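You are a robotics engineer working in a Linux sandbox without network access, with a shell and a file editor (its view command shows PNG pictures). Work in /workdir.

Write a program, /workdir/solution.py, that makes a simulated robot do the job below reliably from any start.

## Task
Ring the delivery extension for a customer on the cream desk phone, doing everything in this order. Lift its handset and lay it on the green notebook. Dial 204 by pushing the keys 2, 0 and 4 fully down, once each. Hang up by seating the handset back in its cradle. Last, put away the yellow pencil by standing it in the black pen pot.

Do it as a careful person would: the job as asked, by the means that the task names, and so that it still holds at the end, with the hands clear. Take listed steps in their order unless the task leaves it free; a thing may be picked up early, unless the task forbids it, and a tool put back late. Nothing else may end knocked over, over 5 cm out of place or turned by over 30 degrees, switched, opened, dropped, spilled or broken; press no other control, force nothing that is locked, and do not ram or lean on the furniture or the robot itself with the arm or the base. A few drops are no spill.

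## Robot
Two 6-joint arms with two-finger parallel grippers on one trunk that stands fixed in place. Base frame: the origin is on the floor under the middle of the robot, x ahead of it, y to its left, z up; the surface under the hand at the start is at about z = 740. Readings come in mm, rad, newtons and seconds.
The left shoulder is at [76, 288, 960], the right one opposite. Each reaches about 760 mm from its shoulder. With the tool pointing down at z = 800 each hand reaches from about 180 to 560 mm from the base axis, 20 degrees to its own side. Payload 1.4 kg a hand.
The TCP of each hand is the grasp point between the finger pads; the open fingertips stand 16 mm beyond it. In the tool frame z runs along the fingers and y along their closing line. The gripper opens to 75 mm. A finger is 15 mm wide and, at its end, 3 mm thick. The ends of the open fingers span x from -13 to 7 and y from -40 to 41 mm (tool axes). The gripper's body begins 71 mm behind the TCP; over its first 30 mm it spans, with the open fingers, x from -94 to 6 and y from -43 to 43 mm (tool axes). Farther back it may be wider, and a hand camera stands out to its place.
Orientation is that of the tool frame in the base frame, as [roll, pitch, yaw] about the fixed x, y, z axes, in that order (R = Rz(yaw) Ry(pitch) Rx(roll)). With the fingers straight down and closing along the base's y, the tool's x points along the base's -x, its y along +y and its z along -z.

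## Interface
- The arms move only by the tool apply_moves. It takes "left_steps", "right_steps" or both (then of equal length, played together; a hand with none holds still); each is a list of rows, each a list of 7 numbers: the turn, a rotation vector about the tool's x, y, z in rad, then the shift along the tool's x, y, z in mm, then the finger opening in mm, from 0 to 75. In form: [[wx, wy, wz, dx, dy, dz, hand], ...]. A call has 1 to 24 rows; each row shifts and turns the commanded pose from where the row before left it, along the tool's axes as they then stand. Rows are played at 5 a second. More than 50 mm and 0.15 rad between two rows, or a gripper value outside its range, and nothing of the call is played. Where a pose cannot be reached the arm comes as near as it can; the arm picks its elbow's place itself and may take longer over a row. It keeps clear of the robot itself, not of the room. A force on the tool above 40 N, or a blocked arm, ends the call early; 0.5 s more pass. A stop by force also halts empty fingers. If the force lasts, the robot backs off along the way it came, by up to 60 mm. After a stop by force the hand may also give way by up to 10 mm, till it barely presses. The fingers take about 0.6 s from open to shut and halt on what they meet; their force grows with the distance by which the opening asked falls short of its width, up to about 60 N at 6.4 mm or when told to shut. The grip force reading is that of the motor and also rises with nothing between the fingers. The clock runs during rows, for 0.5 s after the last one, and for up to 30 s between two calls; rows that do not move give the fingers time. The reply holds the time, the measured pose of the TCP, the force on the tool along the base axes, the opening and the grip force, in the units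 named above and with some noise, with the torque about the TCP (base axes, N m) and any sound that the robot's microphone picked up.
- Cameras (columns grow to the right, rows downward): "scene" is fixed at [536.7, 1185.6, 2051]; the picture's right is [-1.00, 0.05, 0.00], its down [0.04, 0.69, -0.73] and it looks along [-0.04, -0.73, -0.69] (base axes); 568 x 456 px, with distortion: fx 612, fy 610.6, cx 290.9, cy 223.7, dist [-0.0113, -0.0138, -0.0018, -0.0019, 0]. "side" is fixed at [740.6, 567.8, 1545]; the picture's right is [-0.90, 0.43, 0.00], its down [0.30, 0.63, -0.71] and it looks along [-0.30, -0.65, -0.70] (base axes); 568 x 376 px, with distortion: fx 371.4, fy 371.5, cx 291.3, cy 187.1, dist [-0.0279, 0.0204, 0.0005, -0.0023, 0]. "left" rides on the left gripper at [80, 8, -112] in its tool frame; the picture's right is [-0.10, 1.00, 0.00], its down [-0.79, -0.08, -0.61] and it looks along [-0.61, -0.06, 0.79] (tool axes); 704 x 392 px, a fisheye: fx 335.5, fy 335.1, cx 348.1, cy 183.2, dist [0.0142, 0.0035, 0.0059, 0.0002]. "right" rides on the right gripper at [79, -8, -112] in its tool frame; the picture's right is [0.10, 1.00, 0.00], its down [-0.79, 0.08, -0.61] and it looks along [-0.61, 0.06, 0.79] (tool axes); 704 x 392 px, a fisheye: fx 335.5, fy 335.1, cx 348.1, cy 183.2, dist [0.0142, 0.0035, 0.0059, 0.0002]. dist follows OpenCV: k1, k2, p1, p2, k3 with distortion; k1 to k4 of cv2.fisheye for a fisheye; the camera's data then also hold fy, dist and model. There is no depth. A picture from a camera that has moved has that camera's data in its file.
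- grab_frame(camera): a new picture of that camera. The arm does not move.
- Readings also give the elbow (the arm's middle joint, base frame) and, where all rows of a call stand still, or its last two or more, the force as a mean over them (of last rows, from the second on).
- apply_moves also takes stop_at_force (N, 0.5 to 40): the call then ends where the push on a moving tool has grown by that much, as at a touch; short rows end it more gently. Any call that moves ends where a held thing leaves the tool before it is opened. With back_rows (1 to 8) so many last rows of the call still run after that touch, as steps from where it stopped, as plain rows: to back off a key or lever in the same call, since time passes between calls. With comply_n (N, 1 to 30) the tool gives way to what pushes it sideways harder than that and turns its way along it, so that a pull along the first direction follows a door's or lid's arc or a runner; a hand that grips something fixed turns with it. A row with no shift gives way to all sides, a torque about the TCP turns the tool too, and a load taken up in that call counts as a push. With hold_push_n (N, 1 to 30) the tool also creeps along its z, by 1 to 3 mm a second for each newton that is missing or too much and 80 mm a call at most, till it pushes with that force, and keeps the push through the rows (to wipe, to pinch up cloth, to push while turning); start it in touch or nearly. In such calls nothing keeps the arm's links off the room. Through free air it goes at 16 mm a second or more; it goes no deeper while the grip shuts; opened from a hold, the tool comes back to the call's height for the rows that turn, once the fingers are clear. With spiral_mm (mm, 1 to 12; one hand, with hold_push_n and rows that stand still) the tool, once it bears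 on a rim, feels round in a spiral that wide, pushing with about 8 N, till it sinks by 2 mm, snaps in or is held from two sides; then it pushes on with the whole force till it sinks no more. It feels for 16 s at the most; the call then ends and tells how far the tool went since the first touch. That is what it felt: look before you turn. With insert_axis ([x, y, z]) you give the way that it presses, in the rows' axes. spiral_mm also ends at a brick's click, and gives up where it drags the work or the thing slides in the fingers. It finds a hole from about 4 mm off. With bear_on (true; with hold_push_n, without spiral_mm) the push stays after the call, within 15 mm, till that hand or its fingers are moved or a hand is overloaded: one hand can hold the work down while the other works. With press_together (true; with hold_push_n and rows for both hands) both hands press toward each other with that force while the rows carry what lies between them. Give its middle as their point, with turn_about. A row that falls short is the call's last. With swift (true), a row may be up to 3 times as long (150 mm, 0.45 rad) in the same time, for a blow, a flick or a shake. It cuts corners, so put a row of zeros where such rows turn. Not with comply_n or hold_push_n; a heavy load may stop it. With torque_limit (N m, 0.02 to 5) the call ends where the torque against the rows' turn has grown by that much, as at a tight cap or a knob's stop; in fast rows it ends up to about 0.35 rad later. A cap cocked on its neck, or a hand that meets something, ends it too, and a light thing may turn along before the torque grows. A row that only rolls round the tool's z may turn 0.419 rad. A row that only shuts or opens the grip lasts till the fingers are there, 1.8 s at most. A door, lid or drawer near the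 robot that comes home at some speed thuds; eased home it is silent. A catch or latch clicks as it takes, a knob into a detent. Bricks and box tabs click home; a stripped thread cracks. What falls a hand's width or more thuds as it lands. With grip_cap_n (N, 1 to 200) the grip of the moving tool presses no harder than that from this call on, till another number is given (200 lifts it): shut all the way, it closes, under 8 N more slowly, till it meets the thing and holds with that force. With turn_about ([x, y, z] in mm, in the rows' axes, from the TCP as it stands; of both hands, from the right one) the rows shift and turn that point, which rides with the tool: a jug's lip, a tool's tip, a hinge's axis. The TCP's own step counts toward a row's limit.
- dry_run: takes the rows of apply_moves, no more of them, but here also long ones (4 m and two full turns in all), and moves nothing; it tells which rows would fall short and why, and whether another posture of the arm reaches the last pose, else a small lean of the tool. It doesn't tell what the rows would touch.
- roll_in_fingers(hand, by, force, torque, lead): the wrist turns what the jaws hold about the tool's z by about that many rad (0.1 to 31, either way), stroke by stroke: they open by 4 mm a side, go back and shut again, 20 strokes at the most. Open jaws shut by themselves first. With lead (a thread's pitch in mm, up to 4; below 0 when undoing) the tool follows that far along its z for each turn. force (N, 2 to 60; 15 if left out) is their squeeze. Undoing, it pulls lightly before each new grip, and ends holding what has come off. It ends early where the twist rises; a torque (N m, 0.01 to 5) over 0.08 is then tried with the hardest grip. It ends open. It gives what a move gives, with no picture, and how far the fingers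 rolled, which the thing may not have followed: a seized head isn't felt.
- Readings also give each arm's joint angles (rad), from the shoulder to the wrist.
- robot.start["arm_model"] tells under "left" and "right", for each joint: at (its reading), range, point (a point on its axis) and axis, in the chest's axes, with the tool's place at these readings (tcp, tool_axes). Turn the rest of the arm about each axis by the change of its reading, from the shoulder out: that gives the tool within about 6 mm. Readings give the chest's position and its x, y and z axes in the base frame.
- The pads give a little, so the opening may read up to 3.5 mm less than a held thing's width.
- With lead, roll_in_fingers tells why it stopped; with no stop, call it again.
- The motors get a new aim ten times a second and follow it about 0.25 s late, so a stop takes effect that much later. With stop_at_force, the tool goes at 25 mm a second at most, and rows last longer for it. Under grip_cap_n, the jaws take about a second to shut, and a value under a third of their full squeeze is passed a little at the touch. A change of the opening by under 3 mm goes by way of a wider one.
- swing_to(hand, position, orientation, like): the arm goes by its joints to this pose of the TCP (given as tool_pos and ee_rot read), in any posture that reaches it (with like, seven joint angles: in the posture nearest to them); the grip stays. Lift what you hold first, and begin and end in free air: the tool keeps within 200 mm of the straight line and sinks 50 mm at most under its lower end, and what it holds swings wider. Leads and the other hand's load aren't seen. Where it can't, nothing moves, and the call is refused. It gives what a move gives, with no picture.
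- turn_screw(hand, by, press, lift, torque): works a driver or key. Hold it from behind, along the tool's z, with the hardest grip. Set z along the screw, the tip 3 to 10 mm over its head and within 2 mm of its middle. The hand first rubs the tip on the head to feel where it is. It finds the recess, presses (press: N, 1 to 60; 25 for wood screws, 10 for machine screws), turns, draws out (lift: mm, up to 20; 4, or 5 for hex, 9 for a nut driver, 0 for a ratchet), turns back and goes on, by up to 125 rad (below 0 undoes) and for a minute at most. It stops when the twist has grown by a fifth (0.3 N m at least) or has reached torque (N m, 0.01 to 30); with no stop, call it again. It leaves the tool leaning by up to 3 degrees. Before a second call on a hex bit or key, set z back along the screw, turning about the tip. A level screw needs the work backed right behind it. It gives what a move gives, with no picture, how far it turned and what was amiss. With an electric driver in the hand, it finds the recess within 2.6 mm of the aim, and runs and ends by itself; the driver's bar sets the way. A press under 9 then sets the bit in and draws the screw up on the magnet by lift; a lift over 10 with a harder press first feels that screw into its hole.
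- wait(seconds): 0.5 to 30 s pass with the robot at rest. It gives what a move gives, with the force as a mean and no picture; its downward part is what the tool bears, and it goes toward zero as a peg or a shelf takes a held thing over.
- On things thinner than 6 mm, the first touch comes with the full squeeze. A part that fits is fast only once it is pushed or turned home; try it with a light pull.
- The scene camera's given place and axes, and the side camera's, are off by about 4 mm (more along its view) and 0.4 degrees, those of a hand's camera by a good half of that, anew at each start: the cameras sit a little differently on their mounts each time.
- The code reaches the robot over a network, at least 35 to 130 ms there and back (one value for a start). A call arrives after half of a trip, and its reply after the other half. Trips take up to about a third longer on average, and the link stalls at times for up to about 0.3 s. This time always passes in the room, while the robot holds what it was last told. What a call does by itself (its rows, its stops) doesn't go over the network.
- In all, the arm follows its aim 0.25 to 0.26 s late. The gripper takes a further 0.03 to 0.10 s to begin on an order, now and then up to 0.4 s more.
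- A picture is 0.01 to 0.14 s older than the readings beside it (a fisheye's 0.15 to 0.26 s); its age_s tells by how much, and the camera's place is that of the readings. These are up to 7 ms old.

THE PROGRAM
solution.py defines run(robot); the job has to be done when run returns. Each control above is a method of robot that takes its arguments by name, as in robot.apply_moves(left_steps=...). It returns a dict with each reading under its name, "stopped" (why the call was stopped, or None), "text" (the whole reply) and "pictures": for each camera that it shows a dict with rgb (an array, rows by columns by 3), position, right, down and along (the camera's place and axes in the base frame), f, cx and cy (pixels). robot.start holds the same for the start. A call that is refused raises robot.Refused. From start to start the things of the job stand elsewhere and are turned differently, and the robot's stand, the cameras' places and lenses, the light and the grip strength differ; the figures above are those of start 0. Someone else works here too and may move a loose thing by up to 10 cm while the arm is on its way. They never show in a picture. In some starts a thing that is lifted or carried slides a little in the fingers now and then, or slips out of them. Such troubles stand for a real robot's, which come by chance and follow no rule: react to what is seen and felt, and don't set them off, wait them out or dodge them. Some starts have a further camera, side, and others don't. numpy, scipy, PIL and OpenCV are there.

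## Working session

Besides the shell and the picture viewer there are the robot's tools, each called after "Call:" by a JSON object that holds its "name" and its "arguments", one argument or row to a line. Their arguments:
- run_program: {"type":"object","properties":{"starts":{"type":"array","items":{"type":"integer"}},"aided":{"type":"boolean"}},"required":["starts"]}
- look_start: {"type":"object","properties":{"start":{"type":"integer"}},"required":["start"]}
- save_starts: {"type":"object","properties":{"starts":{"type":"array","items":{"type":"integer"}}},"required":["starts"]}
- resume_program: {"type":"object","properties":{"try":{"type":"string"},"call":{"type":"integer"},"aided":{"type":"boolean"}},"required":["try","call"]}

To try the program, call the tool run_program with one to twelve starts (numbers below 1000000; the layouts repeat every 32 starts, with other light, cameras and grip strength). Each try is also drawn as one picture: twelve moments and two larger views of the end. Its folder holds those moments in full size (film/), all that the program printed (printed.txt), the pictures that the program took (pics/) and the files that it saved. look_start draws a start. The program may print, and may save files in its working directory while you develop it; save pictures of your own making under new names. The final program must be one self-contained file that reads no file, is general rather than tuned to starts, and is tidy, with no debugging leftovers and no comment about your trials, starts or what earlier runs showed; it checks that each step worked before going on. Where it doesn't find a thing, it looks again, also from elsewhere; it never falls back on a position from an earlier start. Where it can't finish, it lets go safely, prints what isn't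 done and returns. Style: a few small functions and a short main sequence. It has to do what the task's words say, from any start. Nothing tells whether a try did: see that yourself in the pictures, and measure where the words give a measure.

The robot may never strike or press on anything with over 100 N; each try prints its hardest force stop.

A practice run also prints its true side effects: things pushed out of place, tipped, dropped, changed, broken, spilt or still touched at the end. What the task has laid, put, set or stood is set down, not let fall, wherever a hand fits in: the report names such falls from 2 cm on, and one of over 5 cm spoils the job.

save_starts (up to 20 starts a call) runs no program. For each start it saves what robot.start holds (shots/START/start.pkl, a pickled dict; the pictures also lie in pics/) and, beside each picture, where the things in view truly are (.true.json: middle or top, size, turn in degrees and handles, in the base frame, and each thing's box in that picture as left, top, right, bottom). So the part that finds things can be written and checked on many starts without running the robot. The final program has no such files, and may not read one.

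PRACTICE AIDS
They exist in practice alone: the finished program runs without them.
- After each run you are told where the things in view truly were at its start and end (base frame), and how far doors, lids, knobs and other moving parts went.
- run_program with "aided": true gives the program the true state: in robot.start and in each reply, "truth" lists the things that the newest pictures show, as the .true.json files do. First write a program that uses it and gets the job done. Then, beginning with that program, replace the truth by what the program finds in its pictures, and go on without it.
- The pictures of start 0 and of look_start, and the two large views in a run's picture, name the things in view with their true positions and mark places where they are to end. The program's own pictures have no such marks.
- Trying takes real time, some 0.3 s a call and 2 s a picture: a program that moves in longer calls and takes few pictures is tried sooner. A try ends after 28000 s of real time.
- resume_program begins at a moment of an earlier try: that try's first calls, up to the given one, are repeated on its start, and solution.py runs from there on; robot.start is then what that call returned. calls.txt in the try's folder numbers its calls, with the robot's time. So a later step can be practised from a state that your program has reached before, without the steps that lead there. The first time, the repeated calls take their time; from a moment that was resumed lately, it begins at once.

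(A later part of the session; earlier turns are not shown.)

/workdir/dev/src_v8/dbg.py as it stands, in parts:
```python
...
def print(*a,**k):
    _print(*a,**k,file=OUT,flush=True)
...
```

```bash
cd /workdir && python3 - <<'E'
import pickle,glob,cv2,numpy as np
fs=sorted(glob.glob('runs/034_start242/pics/*_right.png')); print(len(fs),[f.split('/')[-1][:3] for f in fs])
T=[]
for f in fs[-28:]:
    im=cv2.resize(cv2.imread(f)[0:330,200:680],None,fx=.42,fy=.42,interpolation=cv2.INTER_AREA); cv2.putText(im,f.split('/')[-1][:3],(2,14),0,0.45,(0,0,255),1); T.append(im)
while len(T)%7: T.append(0*T[0])
cv2.imwrite('dev/g.png',np.vstack([np.hstack(T[i:i+7]) for i in range(0,len(T),7)]))
E
grep -h " push" runs/0{15,16,17,19,20,21,22,40,42,44}_*/debug.txt | python3 -c "
import sys,re,numpy as np
A=np.array([[float(x) for x in re.findall(r'-?\d+\.\d*',l.split('[')[-1])] for l in sys.stdin]); print(A.shape,A.mean(0),A.std(0),np.percentile(A[:,2],[0,2,10,50,90,98,100]))"
```

```text
36 ['000', '016', '019', '105', '108', '118', '125', '142', '158', '180', '190', '201', '221', '234', '247', '266', '276', '288', '308', '319', '331', '351', '363', '375', '393', '407', '417', '441', '456', '472', '492', '503', '515', '537', '547', '562']
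(159, 3) [-0.35849057  1.16037736 -0.99119497] [0.84491091 1.30947293 0.61402719] [-2.9   -2.636 -1.7   -0.9   -0.3    0.084  0.6  ]
```

View /workdir/dev/g.png

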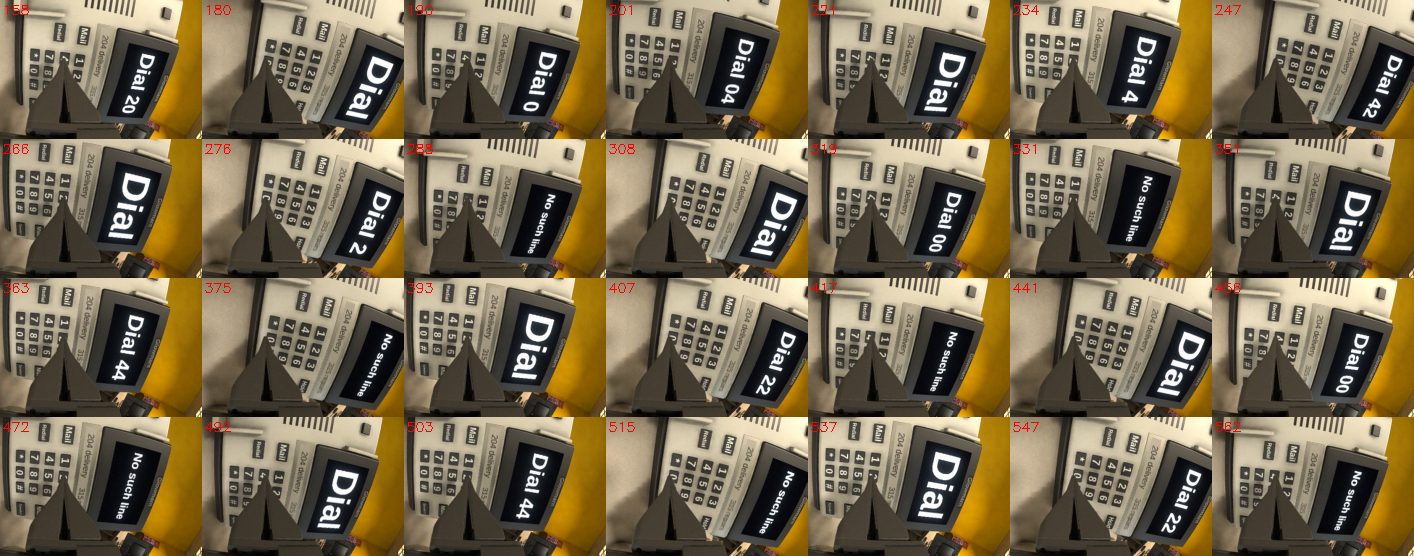

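```bash
cd /workdir; cat src/c_arm.py
```

```text
# ---------------------------------------------------------------- arms

JOINTS = [0, 1, 3, 4, 5, 6]
SLACK = np.array([2.5, 10, 6.5, 4, 3.5, 4]) / 1000  # rad by which friction lets each joint trail its aim
TIP = np.array([1.0, 0.0, 16.0])
FINGER = np.array([(x, y, z) for z, back, thick in [(16, -5, 3), (-15, -25, 8), (-45, -55, 18), (-71, -94, 24)]
                   for x in (back, 7) for y in (0, thick)])
FINGER_RIM = np.array([(-37.3, 0, -32.8), (-20.9, 0, -5.8), (-4.5, 0, 14.7), (6.8, 0, 14.4), (6.8, 2.6, 14.4),
                       (7.5, 7, -13), (7.5, 9.8, -19.8), (7.5, 15.2, -32.8)])  # as its camera sees it
BODY = np.array([*product(range(-94, 8, 20), range(-48, 49, 16), (-62, -100, -140)),
                 *product((30, 60, 100), (-28, 0, 28), (-95, -135))])  # with the camera
UP = np.array([0.0, 0.0, 1.0])


def finger_corners(opening):
    """The corners of the two fingers, in the tool's frame."""
    return [(FINGER + [0, opening / 2, 0]) * [1, side, 1] for side in (1, -1)]


def finger_outline(eye):
    points, normals, tangents = [], [], []
    for side in (1, -1):
        for a, b in pairwise((FINGER_RIM + [0, 37.5, 0]) * [1, side, 1]):
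            for point in np.linspace(a, b, int(norm(b - a) / 4) + 4)[1:-1]:
                points.append(point)
                normals.append(side * np.cross(b - a, point - eye))
                tangents.append(b - a)
    return np.array(points), unit(np.array(normals)), unit(np.array(tangents))


class Unfinished(Exception):
    """A step that could not be done."""


class Lost(Exception):
    """A thing has left the hand, or the place where it was seen."""


class Arm:
    """One arm. Its poses are true ones: the readings, corrected by what its camera has seen."""

    def __init__(self, robot, side, readings):
        self.robot, self.side, self.readings = robot, side, readings
        model, chest = robot.start["arm_model"][side], np.array(robot.start["chest position"])
        self.zero, self.limits, self.axes = (np.array(model[k])[JOINTS] for k in ("at", "range", "axis"))
        self.pivots = np.array(model["point"])[JOINTS] + chest
        self.tool = frame(Rotation.from_matrix(np.transpose(model["tool_axes"])).as_matrix(), model["tcp"] + chest)
        self.mount = inv(self.read_pose()) @ camera_pose(robot.start["pictures"][side])
        self.offsets, self.base, self.sightings = np.zeros(6), np.zeros(3), []
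        self.lead, self.pressing, self.opening, self.held, self.load = np.zeros(6), False, 75.0, 0, []
        self.shoulder, self.phone, self.taken_at = self.pivots[0], None, None
        self.keep_within(35)

    def keep_within(self, overreach):
        """Keeps the joints off their ends and the elbow bent: nearly straight, the readings go astray."""
        self.low, self.high = self.limits.T + np.array([[1], [-1]]) * [0.05, 0.05, 0.05, 0.17, 0.15, 0.05]
        self.low[2] = 0.24 + 2 * np.arccos(1 - (11 + max(0, overreach)) / 528)

    def reading(self, name):
        return np.array(self.readings[f"{self.side}_{name}"])

    def read_pose(self):
        return frame(Rotation.from_euler("xyz", self.reading("ee_rot")).as_matrix(), self.reading("tool_pos"))

    def joints(self):
        return self.reading("joint angles")[JOINTS]

    def chain(self, q):
        """The tool's pose, and each joint's pivot and axis, at the joint angles q."""
        T, pivots, axes = np.eye(4), [], []
        for pivot, axis, R in zip(self.pivots, self.axes, rotation(self.axes * (q - self.zero)[:, None])):
            pivots.append(apply(T, pivot))
            axes.append(T[:3, :3] @ axis)
            T = T @ frame(R, pivot - R @ pivot)
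        return T @ self.tool, np.array(pivots), np.array(axes)

    def true_pose(self, q):
        return shift(self.base) @ self.chain(q + self.offsets)[0]

    def pose(self):
        q = self.joints()
        return self.true_pose(q) @ inv(self.chain(q)[0]) @ self.read_pose()

    def solve(self, goal, q=(0, 0.3, 1.6, 0.6, 1.6, 0)):
        """The joint readings that come nearest to a true pose, and by how much they miss it."""
        q = np.array(q)
        low, high = np.minimum(self.low, q), np.maximum(self.high, q)
        for _ in range(40):
            T, pivots, axes = self.chain(q + self.offsets)
            miss = np.r_[goal[:3, 3] - self.base - T[:3, 3], 200 * rotvec(goal[:3, :3] @ T[:3, :3].T)]
            if norm(miss) < 0.02:
                break
            jacobian = np.vstack([np.cross(axes, T[:3, 3] - pivots).T, 200 * axes.T])
            pull = jacobian.T @ miss
            jacobian[:, (q <= low) & (pull < 0) | (q >= high) & (pull > 0)] = 0
            step = np.linalg.solve(jacobian.T @ jacobian + 50 * np.eye(6), jacobian.T @ miss)
            q = np.clip(q + step * min(1, 0.4 / (abs(step).max() + 1e-9)), low, high)
            if abs(step).max() < 1e-5:
                break
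        return q, norm(miss)

    def reaches(self, *goals, within=0.5):
        return all(self.solve(goal)[1] < within for goal in goals)

    def bearing(self, point):
        return heading(point - self.shoulder)

    def play(self, rows):
        rows = [[*map(float, row), float(self.opening)] for row in rows]
        self.readings.update(self.robot.apply_moves(**{f"{self.side}_steps": rows}))
        if self.held and ("left the tool" in self.readings["text"] or self.reading("opening") < self.held / 2):
            self.held = 0
            raise Lost
        return self.readings["stopped"]

    def rows_through(self, aims):
        rows = []
        for A, B in pairwise(self.chain(q)[0] for q in aims):
            distance, angle = gap(A, B)
            parts = int(max(distance / 48, angle / 8.3)) + 1
            for i in range(parts):
                step = inv(between(A, B, i / parts)) @ between(A, B, (i + 1) / parts)
                rows.append(np.r_[rotvec(step[:3, :3]), step[:3, 3]])
        return rows

    def move(self, goal, step=35, lead=None):
        """Goes straight to a pose, `step` mm a row. Tells why it stopped early.

        Each joint's aim runs ahead of it by its slack, or by the given lead."""
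        start = self.pose()
        distance, angle = gap(start, goal)
        path = [self.solve(start, self.joints())[0]]
        for t in np.linspace(0, 1, int(max(distance, 5 * angle) / step) + 2)[1:]:
            q, miss = self.solve(between(start, goal, t), path[-1])
            path.append(q)
        if miss > 50 and self.reaches(goal):
            path = np.linspace(path[0], self.solve(goal)[0], 2 * len(path))
        if lead is None:
            leads = SLACK * np.clip(np.diff(path, axis=0) / 0.002, -1, 1)
            last = self.lead if self.pressing else np.clip(self.lead, -SLACK, SLACK)  # what lies beyond it is sag
            aims = [path[0] + last, path[0] + leads[0], *(path[1:] + leads)]
        else:
            aims = [path[0] + self.lead, path[-1] + lead]
        rows, self.lead, self.pressing = self.rows_through(aims), np.zeros(6), lead is not None
        for i in range(0, len(rows), 24):
            if self.play(rows[i:i + 24]):
                return self.readings["stopped"]
        self.lead = aims[-1] - self.solve(self.pose(), path[-1])[0]
        return None

    def settle(self, goal, within=1.2, step=35):
        """Moves to a pose and makes up for sag."""
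        for _ in range(5):
            stopped = self.move(goal, step)
            distance, angle = gap(self.pose(), goal)
            DEBUG_MOVE(self, distance, angle)
            if stopped or max(distance, 2 * angle) < within:
                break
        return stopped

    def creep(self, start, way, reach, step=1.5):
        """Runs up to a pose and inches on, with no joint turning back. Yields how far the tool lags after each step."""
        self.move(start)
        lead = self.lead
        for depth in np.arange(step, reach, step):
            if self.move(shift(way * depth) @ start, lead=lead):
                return
            yield depth - way @ (self.pose() - start)[:3, 3]

    def touch(self, start, way, reach, give=4):
        """Inches on until something holds the tool up."""
        for lag in self.creep(start, way, reach, 2):
            DEBUG_LAG(lag)
            if lag > give:
                break

    def withdraw(self, goal):
        """Leaves what it presses at one stroke, with all joints turning back together."""
        way = self.solve(goal, self.joints())[0] - self.solve(self.pose(), self.joints())[0]
        self.move(goal, lead=np.sign(way) * (abs(way) > 0.004) * SLACK * [1, 2.2, 1.5, 1, 1, 1])

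    def grip(self, opening):
        self.opening, self.held = opening, 0
        self.play(np.zeros((3, 6)))

    def take(self, least, most, load=()):
        """Shuts the fingers on a thing whose width lies in that range; `load` are its corners in the tool's frame."""
        opening = self.opening
        self.grip(0)
        DEBUG("take", self.reading("opening"))
        if not least < self.reading("opening") < most:
            self.grip(opening)
            raise Lost
        self.held, self.load, self.taken_at = float(self.reading("opening")), load, self.pose()

    def put_back(self):
        """Sets down what the hand still holds where it was taken, and lifts the hand clear."""
        if self.held:
            self.rise(220)
            self.move(shift((self.pose() - self.taken_at)[2, 3] * UP) @ self.taken_at, 25)
            self.settle(shift(45 * UP) @ self.taken_at, 3, 20)
            self.touch(shift(20 * UP) @ self.taken_at, -UP, 40)
            self.grip(self.held + 25)
        self.move(self.pose() @ shift(0, 0, -60), 20)
        self.rise(240)

    def picture(self):
        self.readings.update(self.robot.wait(seconds=0.5))
        return self.robot.grab_frame(camera=self.side)["pictures"][self.side]

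    def look(self):
        """A view from the hand at rest, with the gripper and its load masked out."""
        view = View(self.picture(), self.pose() @ self.mount)
        for corners in [*finger_corners(self.reading("opening")), self.load if self.held else []]:
            for i in range(0, len(corners) - 4, 4):
                view.hide(corners[i:i + 8], self.pose())
        view.hidden[int(view.project(np.array([7.0, 0, -58]), self.pose())[1]):] = 1
        DEBUG_VIEW(self, view)
        return view

    def align_camera(self):
        """Learns how the camera sits on the hand from where it sees the open fingers against the desk."""
        self.rise(200)
        self.grip(75)
        lightest, spread = 0, (0.15, 0.15, 0.15, 3, 3, 3)
        for x, y in [(330, 0.5), (330, 1.1), (400, 0.8), (280, 0.8)]:
            self.move(hand_pose([x, y * self.shoulder[1], DESK + 200], 0, 95))
            view = View(self.picture(), self.mount)
            lightest = np.maximum(lightest, np.sqrt(view.rgb.max(axis=2)))
            T, agree, seen = fit_edges(view, lightest, np.eye(4), finger_outline, (8, 6, 4, 2, 1.5), spread)
            DEBUG("align", self.side, agree, seen, apply(T, TIP) - TIP)
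            if agree > 0.9 * seen:
                break
        self.mount = inv(T) @ self.mount

    def look_down(self, point, distance=410, aside=0):
        """A view from above that shows a point just over the fingertips."""
        hand = hand_pose((0, 0, 0), self.bearing(point) + aside, 84)
        self.move(shift(point - apply(hand @ self.mount, distance * unit(np.array([0, -0.2, 1])))) @ hand)
        return self.look()

    def rise(self, height=300):
        """Goes straight up until the tool is that high over the desk."""
        missing = DESK + height - self.pose()[2, 3]
        if missing > 20:
            self.move(shift(missing * UP) @ self.pose())

    def park(self):
        self.rise(240)
        self.move(hand_pose(self.shoulder * [1, 1.05, 0] + [230, 0, DESK + 350], 0, 50))

    def calibrate(self, seen, height, upward):
        """Fits the joints' offsets to the sightings of a thing of known height and tilt. Returns its pose anew."""
        q, in_hand = self.joints(), inv(self.pose()) @ seen
        self.sightings.append((q, inv(self.true_pose(q)) @ seen, norm(in_hand[:3, 3]) / 250 + 0.7))
        home = np.array([0, 0.47, 1.63, 1.04, 1.57, 0])
        spread = np.r_[np.radians([1, 1, 1, 5, 2, 2]), 30, 30, 30]

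        def misses(x):
            self.offsets, self.base = np.split(x * spread, [6])
            out = [x, (self.true_pose(home) - self.chain(home)[0])[:3, 3] / 6]
            for q, sighting, doubt in self.sightings[-12:]:
                T = self.true_pose(q) @ sighting
                out.append(np.r_[np.degrees(T[:2, :3] @ upward) / 0.5, (T[2, 3] - height) / 2.5] / doubt)
            return np.concatenate(out)

        misses(least_squares(misses, np.r_[self.offsets, self.base] / spread, loss="soft_l1", f_scale=2).x)
        self.keep_within(self.base[0])
        return self.pose() @ in_hand
```

```bash
cd /workdir; cat src/f_steps.py
```

```text
# ---------------------------------------------------------------- moving the handset
# A grasp is the tool's pose in the handset's frame.

GRASPS = [hand_pose([along, 0, height], 0, pitch) for pitch, along, height in
          [(75, 0, 27), (65, 0, 27), (65, -15, 27), (60, -15, 27), (60, -27, 27), (60, -34, 32)]]
ODD_GRASPS = [shift(along, 0, 27 + abs(lean) / 5) @ turn("x", lean) @ hand_pose([0, 0, 0], 0, pitch)
              for lean in (0, 12, -12, 24, -24, 35, -35)
              for pitch, along in [(75, 0), (90, 0), (60, -15), (105, 15), (60, -35), (120, 35)]]


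def choose(arms, options):
    """The first arm that reaches all the poses of one of its options, and that option; else the nearest miss."""
    misses = []
    for arm in arms:
        if arm.phone is None:
            find_phone(arm)
        for option, poses in options(arm):
            misses.append((max(arm.solve(T)[1] for T in poses), arm, option))
            if misses[-1][0] < 0.5:
                DEBUG("chose", arm.side, len(misses))
                return arm, option
        arm.park()
    miss, arm, option = min(misses, key=lambda entry: entry[0], default=(np.inf, None, None))
    DEBUG("nearest miss", miss, arm and arm.side)
    if miss > 10:
        raise Unfinished("neither arm reaches")
    return arm, option


def resting_pose(arm, notebook, *grasps):
    """The handset lengthwise on the notebook, turned as little as may be; None if out of reach."""
    natural, top = heading(-arm.phone[:3, 2]) - 10, notebook @ shift(0, 0, NOTEBOOK.heights[0])
    poses = [(top @ turn("z", end + skew), skew) for end in (0, 180) for skew in range(-24, 25, 4)]
    poses.sort(key=lambda p: abs((heading(p[0][:3, 0]) - natural + 180) % 360 - 180) + abs(p[1]) ** 2 / 30)
    return next((T for T, _ in poses if arm.reaches(*(shift(h * UP) @ T @ g for g in grasps for h in (0, 45)))), None)


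def handset_options(arm):
    notebook = find(arm, NOTEBOOK)
    close_in(arm, [CRADLE @ GRASPS[0] @ shift(0, 0, -130)])
    for grasp in GRASPS:
        if resting_pose(arm, notebook, grasp) is not None:
            yield grasp, [arm.phone @ CRADLE @ shift(0, 0, -4) @ grasp]


def in_cradle(job):
    """Looks closely at the cradle. Tells whether the handset is in it, and notes how far it is off its seat."""
    arm = job.arm
    try:
        view = close_in(arm, [CRADLE @ job.grasp @ shift(0, 0, -80)])
    except Unfinished:
        return False  # a fallen handset may hide the keys
    seat = arm.phone @ CRADLE
    fits = [fit_handset(view, seat @ shift(along, 0, 0), (0.01, 0.01, 1, 8, 4, 0.01)) for along in (0, 32)]
    score, seen = max(fits, key=lambda fit: fit[0])
    along = (inv(seat) @ seen)[0, 3]
    job.seated, job.display = score > 0.5 and abs(along - 1) < 2.5, read_display(arm, view)
    job.seat = CRADLE @ shift(along * (score > 0.5 and along > 5), 0, 0)
    rough = fit_handset(view, arm.phone @ job.seat, (2, 3, 3, 8, 6, 4))[0]
    DEBUG("seated?", job.seated, score, along, "rough", rough, [round(fit[0], 2) for fit in fits])
    DEBUG_HANDSET("seat", score, seat)
    arm.move(seat @ job.grasp @ shift(0, 0, -130))
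    return max(score, rough) > 0.5


def on_notebook(job):
    """Looks down on where the handset should lie. Tells whether it does, with both ends on the notebook."""
    view = job.arm.look_down(job.handset[:3, 3])
    green, notebook = spot(view, NOTEBOOK, job.notebook)
    flat = shift(*job.handset[:2, 3], DESK + NOTEBOOK.heights[0]) @ turn("z", heading(job.handset[:3, 0]))
    score, seen = fit_handset(view, flat, (1, 1, 4, 8, 8, 0.3))
    DEBUG_THING("under", NOTEBOOK, green, notebook)
    DEBUG_HANDSET("on notebook?", score, seen)
    ends = abs(apply(inv(notebook) @ seen, [(-85, 0, 0), (85, 0, 0)])).max(axis=0)
    if green < 0.35 or score < 0.55 or ends[0] > NOTEBOOK.length / 2 or ends[1] > NOTEBOOK.width / 2 - 10:
        return False
    job.handset = seen if np.any(np.array(gap(seen, flat)) > [13, 5]) else flat
    return True


def locate_handset(job):
    """Looks where the handset was last, and then all round. Notes its pose and what it lies on."""
    arm, job.seated = job.arm, False
    arm.grip(64)
    if gap(job.handset, arm.phone @ CRADLE)[0] < 130 and in_cradle(job):
        job.place, job.handset = "cradle", arm.phone @ job.seat
        return
    arm.rise(230)
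    if not (found := on_notebook(job)):
        job.handset = search_handset(arm, job.handset)
        found = on_notebook(job)
    job.place = "notebook" if found and arm.reaches(job.handset @ job.grasp, within=10) else "astray"
    DEBUG("place", job.place)


def take_from_cradle(job):
    arm, grasp = job.arm, job.seat @ job.grasp
    arm.move(arm.phone @ grasp @ shift(0, 0, -130))
    close_in(arm, [grasp @ shift(0, 0, -back) for back in (80, 35)])
    arm.settle(arm.phone @ grasp, step=12)
    see_phone(arm)
    DEBUG("at grasp", (inv(arm.phone @ CRADLE) @ arm.pose() @ inv(job.grasp))[:3, 3])
    arm.settle(arm.phone @ grasp, step=12)
    arm.take(36, 50, apply(inv(job.grasp), HANDSET_BOX))
    DEBUG_HELD(arm, job.grasp)
    free = arm.phone @ job.seat @ shift(10, 0, 10) @ job.grasp
    arm.move(free, 6)
    arm.move(shift(45 * UP) @ free, 12)
    DEBUG_HELD(arm, job.grasp)


def take_from_desk(job):
    arm = job.arm
    if job.place == "astray":
        job.held_by = next((grasp for grasp in ODD_GRASPS if arm.reaches(job.handset @ grasp)), None)
        DEBUG("odd grasp", job.held_by is not None and job.held_by[:3, 2:].T.round(2).tolist())
        if job.held_by is None:
            raise Unfinished("the handset lies out of reach")
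    arm.grip(72)
    for back in (150, 70):
        arm.settle(job.handset @ job.held_by @ shift(0, 0, -back), 2.5)
        score, seen = fit_handset(arm.look(), job.handset, (1, 3, 4, 2, 8, 5))
        DEBUG_HANDSET("near", score, seen)
        if score < (0.5 if back > 100 else 0.35) or abs((inv(job.handset) @ seen)[1, 3]) > 15:
            raise Lost
        if job.place == "astray":
            job.handset = seen
    arm.settle(job.handset @ job.held_by, step=15)
    arm.take(36, 54, apply(inv(job.held_by), HANDSET_BOX))
    DEBUG_HELD(arm, job.held_by)
    arm.move(shift(70 * UP) @ arm.pose(), 15)


def put_on_notebook(job):
    """Lowers the handset until the notebook bears it."""
    arm = job.arm
    if (rest := resting_pose(arm, job.notebook, job.grasp, job.held_by)) is None:
        raise Unfinished("the notebook is out of reach")
    arm.move(shift(80 * UP) @ rest @ job.held_by, 25)
    arm.settle(shift(45 * UP) @ rest @ job.held_by, 3, 20)
    DEBUG_HELD(arm, job.held_by)
    arm.touch(shift(25 * UP) @ rest @ job.held_by, -UP, 48)
    DEBUG("touch", (arm.pose() - rest @ job.held_by)[:3, 3])
    arm.move(arm.pose())
    DEBUG_HELD(arm, job.held_by)


def lower_into_cradle(job):
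    """Lowers the handset a little too far up the cradle. Tells whether it has gone down between the walls."""
    arm, aside = job.arm, 3
    for _ in range(4):
        close_in(arm, [CRADLE @ shift(13, aside, 50) @ job.held_by])
        job.held_by = see_hold(arm, job.held_by)
        if gap(job.held_by, job.grasp)[1] > 9:
            break
        close_in(arm, [CRADLE @ shift(13, aside, 24) @ job.held_by])
        DEBUG_HELD(arm, job.held_by)
        arm.touch(arm.phone @ CRADLE @ shift(13, aside, 17) @ job.held_by, -arm.phone[:3, 2], 32)
        see_phone(arm)
        _, off, height = (inv(arm.phone @ CRADLE) @ arm.pose() @ inv(job.held_by))[:3, 3]
        DEBUG("touch", (inv(arm.phone @ CRADLE) @ arm.pose() @ inv(job.held_by))[:3, 3], "yaw", aside)
        if height < 6:
            return True
        aside = np.clip(aside - off, -5, 8)
    arm.move(arm.phone @ CRADLE @ shift(18, 0, 80) @ job.held_by, 15)
    return False


def put_in_cradle(job):
    """Lowers the handset into the cradle and slides it down to its stop; else lays it down for a new grasp."""
    arm = job.arm
    arm.move(arm.phone @ CRADLE @ shift(18, 0, 80) @ job.held_by, 25)
    if not lower_into_cradle(job):
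        return put_on_notebook(job)
    up_the_face, start = arm.phone[:3, 1], shift(1.5 * arm.phone[:3, 2]) @ arm.pose()
    arm.move(start)
    arm.touch(shift(-4 * up_the_face) @ start, -up_the_face, 22)
    DEBUG("slide", (inv(arm.phone @ CRADLE) @ arm.pose() @ inv(job.held_by))[:3, 3])
    arm.move(arm.pose())
    DEBUG_HELD(arm, job.held_by)


def carry_handset(job, put):
    """Takes the handset from where it lies and puts it down, and then sees what has become of it."""
    arm, job.held_by = job.arm, job.grasp
    with suppress(Lost):
        take_from_cradle(job) if job.place == "cradle" else take_from_desk(job)
        put(job)
    arm.grip(64)
    job.handset = arm.pose() @ inv(job.held_by)
    DEBUG("let go at", job.handset[:3, 3])
    arm.move(arm.pose() @ shift(0, 0, -60), 15)
    locate_handset(job)


def lay_handset(job):
    for _ in range(5):
        if job.place == "notebook":
            return
        job.notebook = find(job.arm, NOTEBOOK)
        job.arm.grip(64)
        carry_handset(job, put_on_notebook)
    raise Unfinished("the handset would not stay on the notebook")


def hang_up(job):
    """Seats the handset, until it lies at its stop and the display no longer shows the call."""
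    call = job.display
    locate_handset(job)
    for _ in range(4):
        lay_handset(job)
        carry_handset(job, put_in_cradle)
        DEBUG("display", likeness(call, job.display))
        if job.seated and digits_shown(job.display) > 0 and not likeness(call, job.display) > 0.5:
            return
    raise Unfinished("the handset would not sit in its cradle")


# ---------------------------------------------------------------- dialling

NUMBER = "204"


def pointer_for(arm, key):
    """The tool's pose with its shut tip on a key, in the phone's frame; None if out of reach.

    It is the steepest that the arm reaches, so that the wrist stays above the things on the desk."""
    side = np.sign(arm.shoulder[1])
    for lean, yaw in product(range(20, -16, -5), (12, 20)):
        pointer = (shift(*KEYS[key], 0) @ turn("y", -side * yaw) @ hand_pose([0, 0, 0], 90, 90 + lean, -side * 90)
                   @ shift(4 - TIP[0], 0, -TIP[2]))
        if arm.reaches(arm.phone @ shift(0, 0, -14) @ pointer, arm.phone @ shift(0, 0, 25) @ pointer):
            return pointer
    return None


def keypad_options(arm):
    pointers = [pointer_for(arm, key) for key in NUMBER]
    if all(pointer is not None for pointer in pointers):
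        yield pointers, [arm.phone @ pointer for pointer in pointers]


def press_key(arm, pointer):
    """Pushes a key until it clicks and on to its stop, and lets go of it at once, so that it cannot bounce."""
    arm.move(arm.phone @ shift(0, 0, 13) @ pointer)
    since_click = 0
    for lag in arm.creep(arm.phone @ shift(0, 0, 7) @ pointer, -arm.phone[:3, 2], 28, 1.3):
        since_click += since_click > 0 or "click" in arm.readings["text"]
        if lag > (3.5 if since_click > 3 else 10):
            break
    DEBUG(" push", since_click, lag, (inv(arm.phone) @ arm.pose() - pointer)[:3, 3])
    arm.withdraw(shift(arm.phone[:3, :3] @ [0, 12, 25]) @ arm.pose())
    arm.move(arm.phone @ shift(0, 15, 35) @ pointer)


def key_in(job, arm, pointer, digits):
    """Presses a key if the display shows so many digits. Tells whether it then shows one more."""
    for presses in range(4):
        job.display = read_display(arm, close_in(arm, [shift(0, 0, 20) @ pointer]))
        shown = digits_shown(job.display)
        if shown != digits or presses == 3:
            return presses > 0 and shown == digits + 1
        press_key(arm, pointer)


def dial(job):
    """Dials the number. Tells whether the call went through."""
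    job.arm.park()
    arm, pointers = choose(job.arms[::-1], keypad_options)
    arm.grip(0)
    arm.move(arm.phone @ shift(0, 30, 100) @ pointers[0])
    close_in(arm, [shift(0, 10, 55) @ pointers[0]])
    answered = all(key_in(job, arm, pointer, digits) for digits, pointer in enumerate(pointers))
    arm.move(arm.phone @ shift(0, 30, 100) @ pointers[-1])
    arm.park()
    return answered


# ---------------------------------------------------------------- the pencil
# It is taken near one end; `pinch` is the tool's pose in a frame at the other end, with x along the pencil.

PINCHES = [shift(147, 0, 0) @ hand_pose([0, 0, 0], yaw, pitch) @ shift(-corner, 0, -16)
           for yaw, pitch, corner in [(0, 112, -5), (0, 105, -5), (0, 98, -5), (0, 90, -5), (180, 57, 7)]]


def standing(pot, yaw, height, lean=0):
    """The pencil's frame when it stands over the pot's middle."""
    return shift(pot[:3, 3] + height * UP) @ turn("z", yaw) @ turn("y", lean - 90) @ shift(0, 0, -3.5)


def clearance(tool, pot):
    """How far the open gripper stays from the pot and the pens that lean out of it."""
    points = apply(inv(pot) @ tool, np.vstack([*finger_corners(34), BODY]))
    aside = abs(points[:, :2]).max(axis=1)
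    return min(np.maximum(aside - 39, points[:, 2] - 95).min(), np.maximum(aside - 58, points[:, 2] - 128).min() + 4)


def pot_yaw(arm, pot, pinch):
    """The direction from which the arm can stand the pencil in the pot, or None."""
    for yaw in arm.bearing(pot[:3, 3]) + np.array([0, 30, -30, 60, -60, 90, -90, 120, -120]):
        if arm.reaches(*(standing(pot, yaw, height, lean) @ pinch for height, lean in [(-5, 0), (0, 12), (140, 0)])):
            return yaw
    return None


def pencil_options(arm, pencil, pot):
    for room, pinch, end in product((12, 3), PINCHES, (0, 180)):
        grasp = turn("z", end) @ shift(-91, 0, 0) @ pinch
        if clearance(pencil @ grasp, pot) > room and pot_yaw(arm, pot, pinch) is not None:
            yield (grasp, pinch), [pencil @ grasp, pencil @ shift(0, 0, 35) @ grasp]


def take_pencil(arm, pencil, grasp):
    """Comes down over the pencil, seeing it anew, feels for the desk and pinches it."""
    arm.grip(34)
    arm.move(pencil @ shift(0, 0, 200) @ grasp)
    for height in (130, 45):
        arm.settle(pencil @ shift(0, 0, height) @ grasp, 2.5)
        score, seen = spot(arm.look(), PENCIL, pencil)
        DEBUG_THING("near", PENCIL, score, seen)
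        if score < 0.45 or gap(seen, pencil)[0] > 35 or abs(seen[:3, 0] @ pencil[:3, 0]) < 0.95:
            raise Lost
        pencil = seen if seen[:3, 0] @ pencil[:3, 0] > 0 else seen @ turn("z", 180)
    arm.settle(pencil @ shift(0, 0, 24) @ grasp, 1.5, 15)
    arm.touch(pencil @ shift(0, 0, 16) @ grasp, -UP, 40)
    DEBUG("touch", (inv(pencil) @ arm.pose() @ inv(grasp))[:3, 3])
    arm.move(arm.pose())
    arm.take(2.5, 11)
    arm.move(shift(35 * UP) @ arm.pose(), 12)


def put_in_pot(arm, pot, pinch):
    """Stands the pencil on the pot's floor, and leans it toward a wall before letting go."""
    DEBUG_HELD(arm, pinch, "pencil")
    arm.rise(160)
    tool = arm.pose()
    arm.move(shift(pot[:3, 3] + 230 * UP - apply(tool @ inv(pinch), [100, 0, 0])) @ tool)
    last, (score, pot) = pot, spot(arm.look(), POT, pot, (110, 110))
    DEBUG_THING("over", POT, score, pot)
    DEBUG_HELD(arm, pinch, "pencil")
    if score < 0.4 or gap(pot, last)[0] > 30 or (yaw := pot_yaw(arm, pot, pinch)) is None:
        raise Lost
    arm.settle(standing(pot, yaw, 150) @ pinch, 3, 25)
    arm.settle(standing(pot, yaw, 110) @ pinch, 2, 15)
    DEBUG_HELD(arm, pinch, "pencil")
    arm.settle(standing(pot, yaw, 45) @ pinch, 2, 10)
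    arm.touch(standing(pot, yaw, 22) @ pinch, -UP, 36)
    DEBUG("touch", (arm.pose() @ inv(pinch))[:3, 3])
    upright = shift(UP) @ arm.pose()
    foot = shift((upright @ inv(pinch))[:3, 3]) @ frame(pot[:3, :3])
    leans = [foot @ turn(axis, angle) @ inv(foot) @ upright for axis in "xy" for angle in (19, -19)]
    leans.sort(key=lambda T: -T[:3, 3] @ upright[:3, 2])
    arm.settle(next((T for T in leans if arm.reaches(T)), upright), 3, 10)
    DEBUG_HELD(arm, pinch, "pencil")
    arm.grip(34)
    arm.move(shift(50 * UP) @ arm.pose() @ shift(0, 0, -70), 15)


def pencil_in_pot(arm, pot):
    """Looks into the pot's mouth for the pencil's yellow."""
    arm.grip(75)
    view = arm.look_down(pot[:3, 3] + POT.heights[-1] * UP, 330)
    score, pot = spot(view, POT, pot)
    x, y, _ = np.moveaxis(apply(pot, np.mgrid[-32:33, -32:33, 0:1].T[0]), -1, 0)
    yellow = np.nan_to_num(plan_view(view, yellowness(balanced(view)), x, y, POT.heights[-1])).mean()
    DEBUG("in pot?", score, yellow)
    DEBUG_TRUTH("stowed", "pencil")
    return score > POT.least_score and yellow > 0.03


def stow_pencil(job):
    job.arm.park()
    arms = sorted(job.arms[::-1], key=lambda arm: arm.phone is None)
    for _ in range(5):
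        pot, pencil = find(arms[0], POT), find(arms[0], PENCIL)
        arm, (grasp, pinch) = choose(arms, lambda arm: pencil_options(arm, pencil, pot))
        DEBUG("pinch", pinch[:3, 2], "clear", clearance(pencil @ grasp, pot))
        with suppress(Lost):
            take_pencil(arm, pencil, grasp)
            put_in_pot(arm, pot, pinch)
        with suppress(Lost):
            arm.put_back()
        if pencil_in_pot(arm, pot):
            return
        arm.park()
    raise Unfinished("the pencil would not go into the pot")


# ---------------------------------------------------------------- the job

def get_ready(job):
    """Aligns the hands' cameras, finds the phone, and picks the arm and the grasp for the handset."""
    for arm in job.arms[::-1]:
        arm.park()
    for arm in job.arms:
        arm.align_camera()
        arm.park()
    job.arm, job.grasp = choose(job.arms, handset_options)
    job.place, job.seat, job.handset = "cradle", CRADLE, job.arm.phone @ CRADLE


def ring(job):
    """Dials; after a wrong digit it hangs up and begins again."""
    for _ in range(2):
        if dial(job):
            return
        hang_up(job)
        lay_handset(job)
    if not dial(job):
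        hang_up(job)
        raise Unfinished("the call did not go through")


STEPS = [("get ready", get_ready), ("lay the handset on the notebook", lay_handset), (f"dial {NUMBER}", ring),
         ("hang up", hang_up), ("stand the pencil in the pot", stow_pencil)]


@DEBUG_RUN
def run(robot):
    readings = dict(robot.start)
    job = SimpleNamespace(arms=[Arm(robot, side, readings) for side in ("left", "right")], display=None)
    for i, (_, step) in enumerate(STEPS):
        try:
            DEBUG("=====", step.__name__)
            step(job)
        except (Unfinished, robot.Refused) as reason:
            print(f"Not done: {', '.join(name for name, _ in STEPS[i:])} ({reason}).")
            break
    for arm in job.arms:
        with suppress(Lost, robot.Refused):
            if arm.held:
                arm.put_back()
            arm.park()
```

```bash
cd /workdir; cat dev/ex19.py; echo ------; cat dev/ex17.py; echo -----; cat dev/ke.py; cat build.sh; ls; ls tries 2>/dev/null | tail -20
```

```text
# experiment: key depth after each step, for several ways of pushing
def depth_now():
    return max(t.get('now',0) for n,t in STATE['truth'].items() if 'key' in n)
def note(arm, seq, lag):
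    seq.append((depth_now(), 'click' in arm.readings['text'], round(float(lag),1), (inv(arm.phone) @ arm.pose() @ [*TIP,1])[:3].round(1).tolist()))
def leave(arm, pointer):
    arm.withdraw(shift(arm.phone[:3, :3] @ [0, 12, 25]) @ arm.pose())
    arm.move(arm.phone @ shift(0, 15, 35) @ pointer)
def base(arm, pointer, step=1.3):
    arm.move(arm.phone @ shift(0, 0, 13) @ pointer)
    since_click, seq = 0, []
    for lag in arm.creep(arm.phone @ shift(0, 0, 7) @ pointer, -arm.phone[:3, 2], 28, step):
        since_click += since_click > 0 or "click" in arm.readings["text"]
        note(arm, seq, lag)
        if lag > (3.5 if since_click > 3 else 10): break
    leave(arm, pointer)
    return seq
def rates_for(arm, q, way):
    T, pivots, axes = arm.chain(q + arm.offsets)
    rates = np.zeros(6)
    rates[[0,1,3]] = np.linalg.solve(np.cross(axes, apply(T, TIP) - pivots)[[0,1,3]].T, way)
    return rates
def stiff(arm, pointer, step=1.3):
    way = -arm.phone[:3, 2]
    q = arm.solve(arm.phone @ pointer, arm.joints())[0]
    rates = rates_for(arm, q, way)
    arm.move(arm.true_pose(q - 13 * rates))
    arm.move(arm.true_pose(q - 7 * rates))
    lead, since_click, seq = arm.lead, 0, []
    for depth in np.arange(step - 7, 21, step):
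        goal = arm.true_pose(q + depth * rates)
        arm.move(goal, lead=lead)
        lag = way @ (apply(goal, TIP) - apply(arm.pose(), TIP))
        since_click += since_click > 0 or "click" in arm.readings["text"]
        note(arm, seq, lag)
        if since_click > 3 and (lag > 3.5 or depth_now() > 1.45) or lag > 10 or since_click > 8: break
    leave(arm, pointer)
    return seq
PLAN=[base,stiff]*24
def stress(job):
    job.arm.park()
    arm, pointers = choose(job.arms[::-1], keypad_options)
    arm.grip(0); out=[]
    arm.move(arm.phone @ shift(0, 30, 100) @ pointers[0])
    close_in(arm, [shift(0, 10, 55) @ pointers[0]])
    for c,press in enumerate(PLAN):
        k=c//2%3; pointer=pointers[k]
        if c%2==0: close_in(arm, [shift(0, 0, 20) @ pointer]); del VIEWS[:-1]
        else: arm.settle(arm.phone @ shift(0, 0, 20) @ pointer, 2.5)
        out.append(dict(name=press.__name__, key=NUMBER[k], n=STATE['n'], seq=press(arm, pointer), aim=apply(pointer,TIP), phone=STATE['truth']['coaching phone cradle']['top']))
        pickle.dump(out,open('keys.pkl','wb'))
    arm.move(arm.phone @ shift(0, 30, 100) @ pointers[-1])
STEPS[1:]=[('dial',stress)]
------

# experiment: tap keys over and over; the other hand clears the display with the hook switch
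def creep(self, start, way, reach, step=1.5):
    self.move(start)
    lead = self.lead
    for depth in np.arange(step, reach, step):
        if self.move(shift(way * depth) @ start, lead=lead):
            return
        yield depth - way @ (self.pose() - start)[:3, 3]
def withdraw(self, goal):
    way = self.solve(goal, self.joints())[0] - self.solve(self.pose(), self.joints())[0]
    self.move(goal, lead=np.sign(way) * (abs(way) > 0.004) * SLACK * [1, 2.2, 1.5, 1, 1, 1])
CYCLES=15
def stress(job):
    other=job.arm; other.park()
    arm, pointers = choose(job.arms[::-1], keypad_options)
    if arm is other: DEBUG('SAME ARM'); return
    arm.grip(0); other.grip(0)
    hook=next(T for T in (shift(-103,119.5,0) @ hand_pose([0,0,0],90,pitch) @ shift(0,0,-16) for pitch in (90,80,70,60,50,40,30)) if other.reaches(other.phone@shift(0,0,-8)@T, other.phone@shift(0,0,40)@T))
    away=arm.phone @ shift(110, 30, 130) @ pointers[0]; tiles=[]
    for c in range(CYCLES):
        arm.move(arm.phone @ shift(0, 30, 100) @ pointers[0])
        if c==0: close_in(arm, [shift(0, 10, 55) @ pointers[0]])
        order=[[0,1,2],[1,2,0],[2,0,1]][c%3]
        seen=[]
        for k in order:
            pointer = pointers[k]
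            shown=read_display(arm, close_in(arm, [shift(0, 0, 20) @ pointer]))
            seen.append(int(digits_shown(shown)))
            if len(seen)<3 and seen[-1]<2: press_key(arm, pointer, 4.5)
            else: break
        tiles.append(np.nan_to_num(shown)[::-1]**2); cv2.imwrite('tiles.png',np.hstack(tiles).clip(0,255))
        if c==0: home=arm.phone
        DEBUG('CYCLE', c, order, seen, 'OK' if seen==[0,1,2] else 'BAD', gap(home,arm.phone)[0])
        del VIEWS[:-1]
        if gap(home,arm.phone)[0]>14 or c==CYCLES-1: return
        arm.move(arm.phone @ shift(0, 30, 100) @ pointers[-1])
        arm.move(away)
        other.move(other.phone@shift(0,0,100)@hook)
        if c%5==0: close_in(other,[shift(0,0,45)@hook])
        other.move(other.phone@shift(0,-2,25)@hook)
        for lag in creep(other, other.phone@shift(0,-2,7)@hook, -other.phone[:3,2], 24, 1.7):
            if lag>6 or 'click' in other.readings['text']: break
        withdraw(other, other.phone@shift(0,0,30)@hook)
        other.move(other.phone@shift(-120,-60,140)@hook)
STEPS[2:]=[('dial',stress)]
-----
import pickle,glob,sys,numpy as np
from collections import Counter,defaultdict
np.set_printoptions(precision=1,suppress=True)
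show=int(sys.argv[1]); by=defaultdict(list)
for f in sorted(sum([glob.glob(f'/workdir/runs/{p}/keys.pkl') for p in sys.argv[2:]],[])):
    R=pickle.load(open(f,'rb')); print(f.split('/')[-2],len(R),'phone moved',np.subtract(R[-1]['phone'],R[0]['phone']))
    for r in R: r['run']=f.split('/')[-2]; by[r['name']].append(r)
def fmt(r): return f"{r['run'][-3:]} n{r['n']} k{r['key']} "+' '.join(f"{d}{'*'*c}" for d,c,*_ in r['seq'] if d or c)+f"  lag {r['seq'][-1][2]} off {np.array(r['seq'][-1][3])-r['aim']}"
for name,R in by.items():
    at=[];drops=[];steps=0;off=[];n=0
    for r in R:
        d=[s[0] for s in r['seq']]; c=[s[1] for s in r['seq']]
        r['bad']=True not in c
        if r['bad']: continue
        i=c.index(True); at.append(d[i]); off.append(np.array(r['seq'][i][3])-r['aim'])
        dd=[round(b-a,1) for a,b in zip(d,d[1:]) if 0<a<1.4]; steps+=len(dd); drops+=[x for x in dd if x<0]
        r['bad']=d[i]<0.55 or any(x<0 for x in dd)
    print('##',name,len(R),'at click',sorted(Counter(at).items()),'\n  drops',sorted(Counter(drops).items()),'of',steps,'final',sorted(Counter(r['seq'][-1][0] for r in R).items()),'\n  off at click',np.mean(off,0),np.std(off,0),'lag',np.mean([r['seq'][-1][2] for r in R]).round(1),'calls',np.mean([len(r['seq']) for r in R]).round(1))
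    for r in R[:show]: print('   ',fmt(r))
    for r in [r for r in R if r['bad']][:6]: print('  !',fmt(r))
#!/bin/sh
# build.sh [final | extra.py]
cd /workdir
if [ "$1" = final ]; then
  cat src/0_head.py src/a_geom.py src/b_view.py src/c_arm.py src/d_phone.py src/e_things.py src/e2_handset.py src/f_steps.py | grep -v '^ *@\?DEBUG' > solution.py
else
  cat src/0_head.py src/a_geom.py src/b_view.py src/c_arm.py src/d_phone.py src/e_things.py src/e2_handset.py src/dbg.py src/f_steps.py $1 > solution.py
fi
python3 -c "import ast;ast.parse(open('/workdir/solution.py').read())"; wc -l solution.py
build.sh
dev
pics
runs
shots
solution.py
src
start0
```

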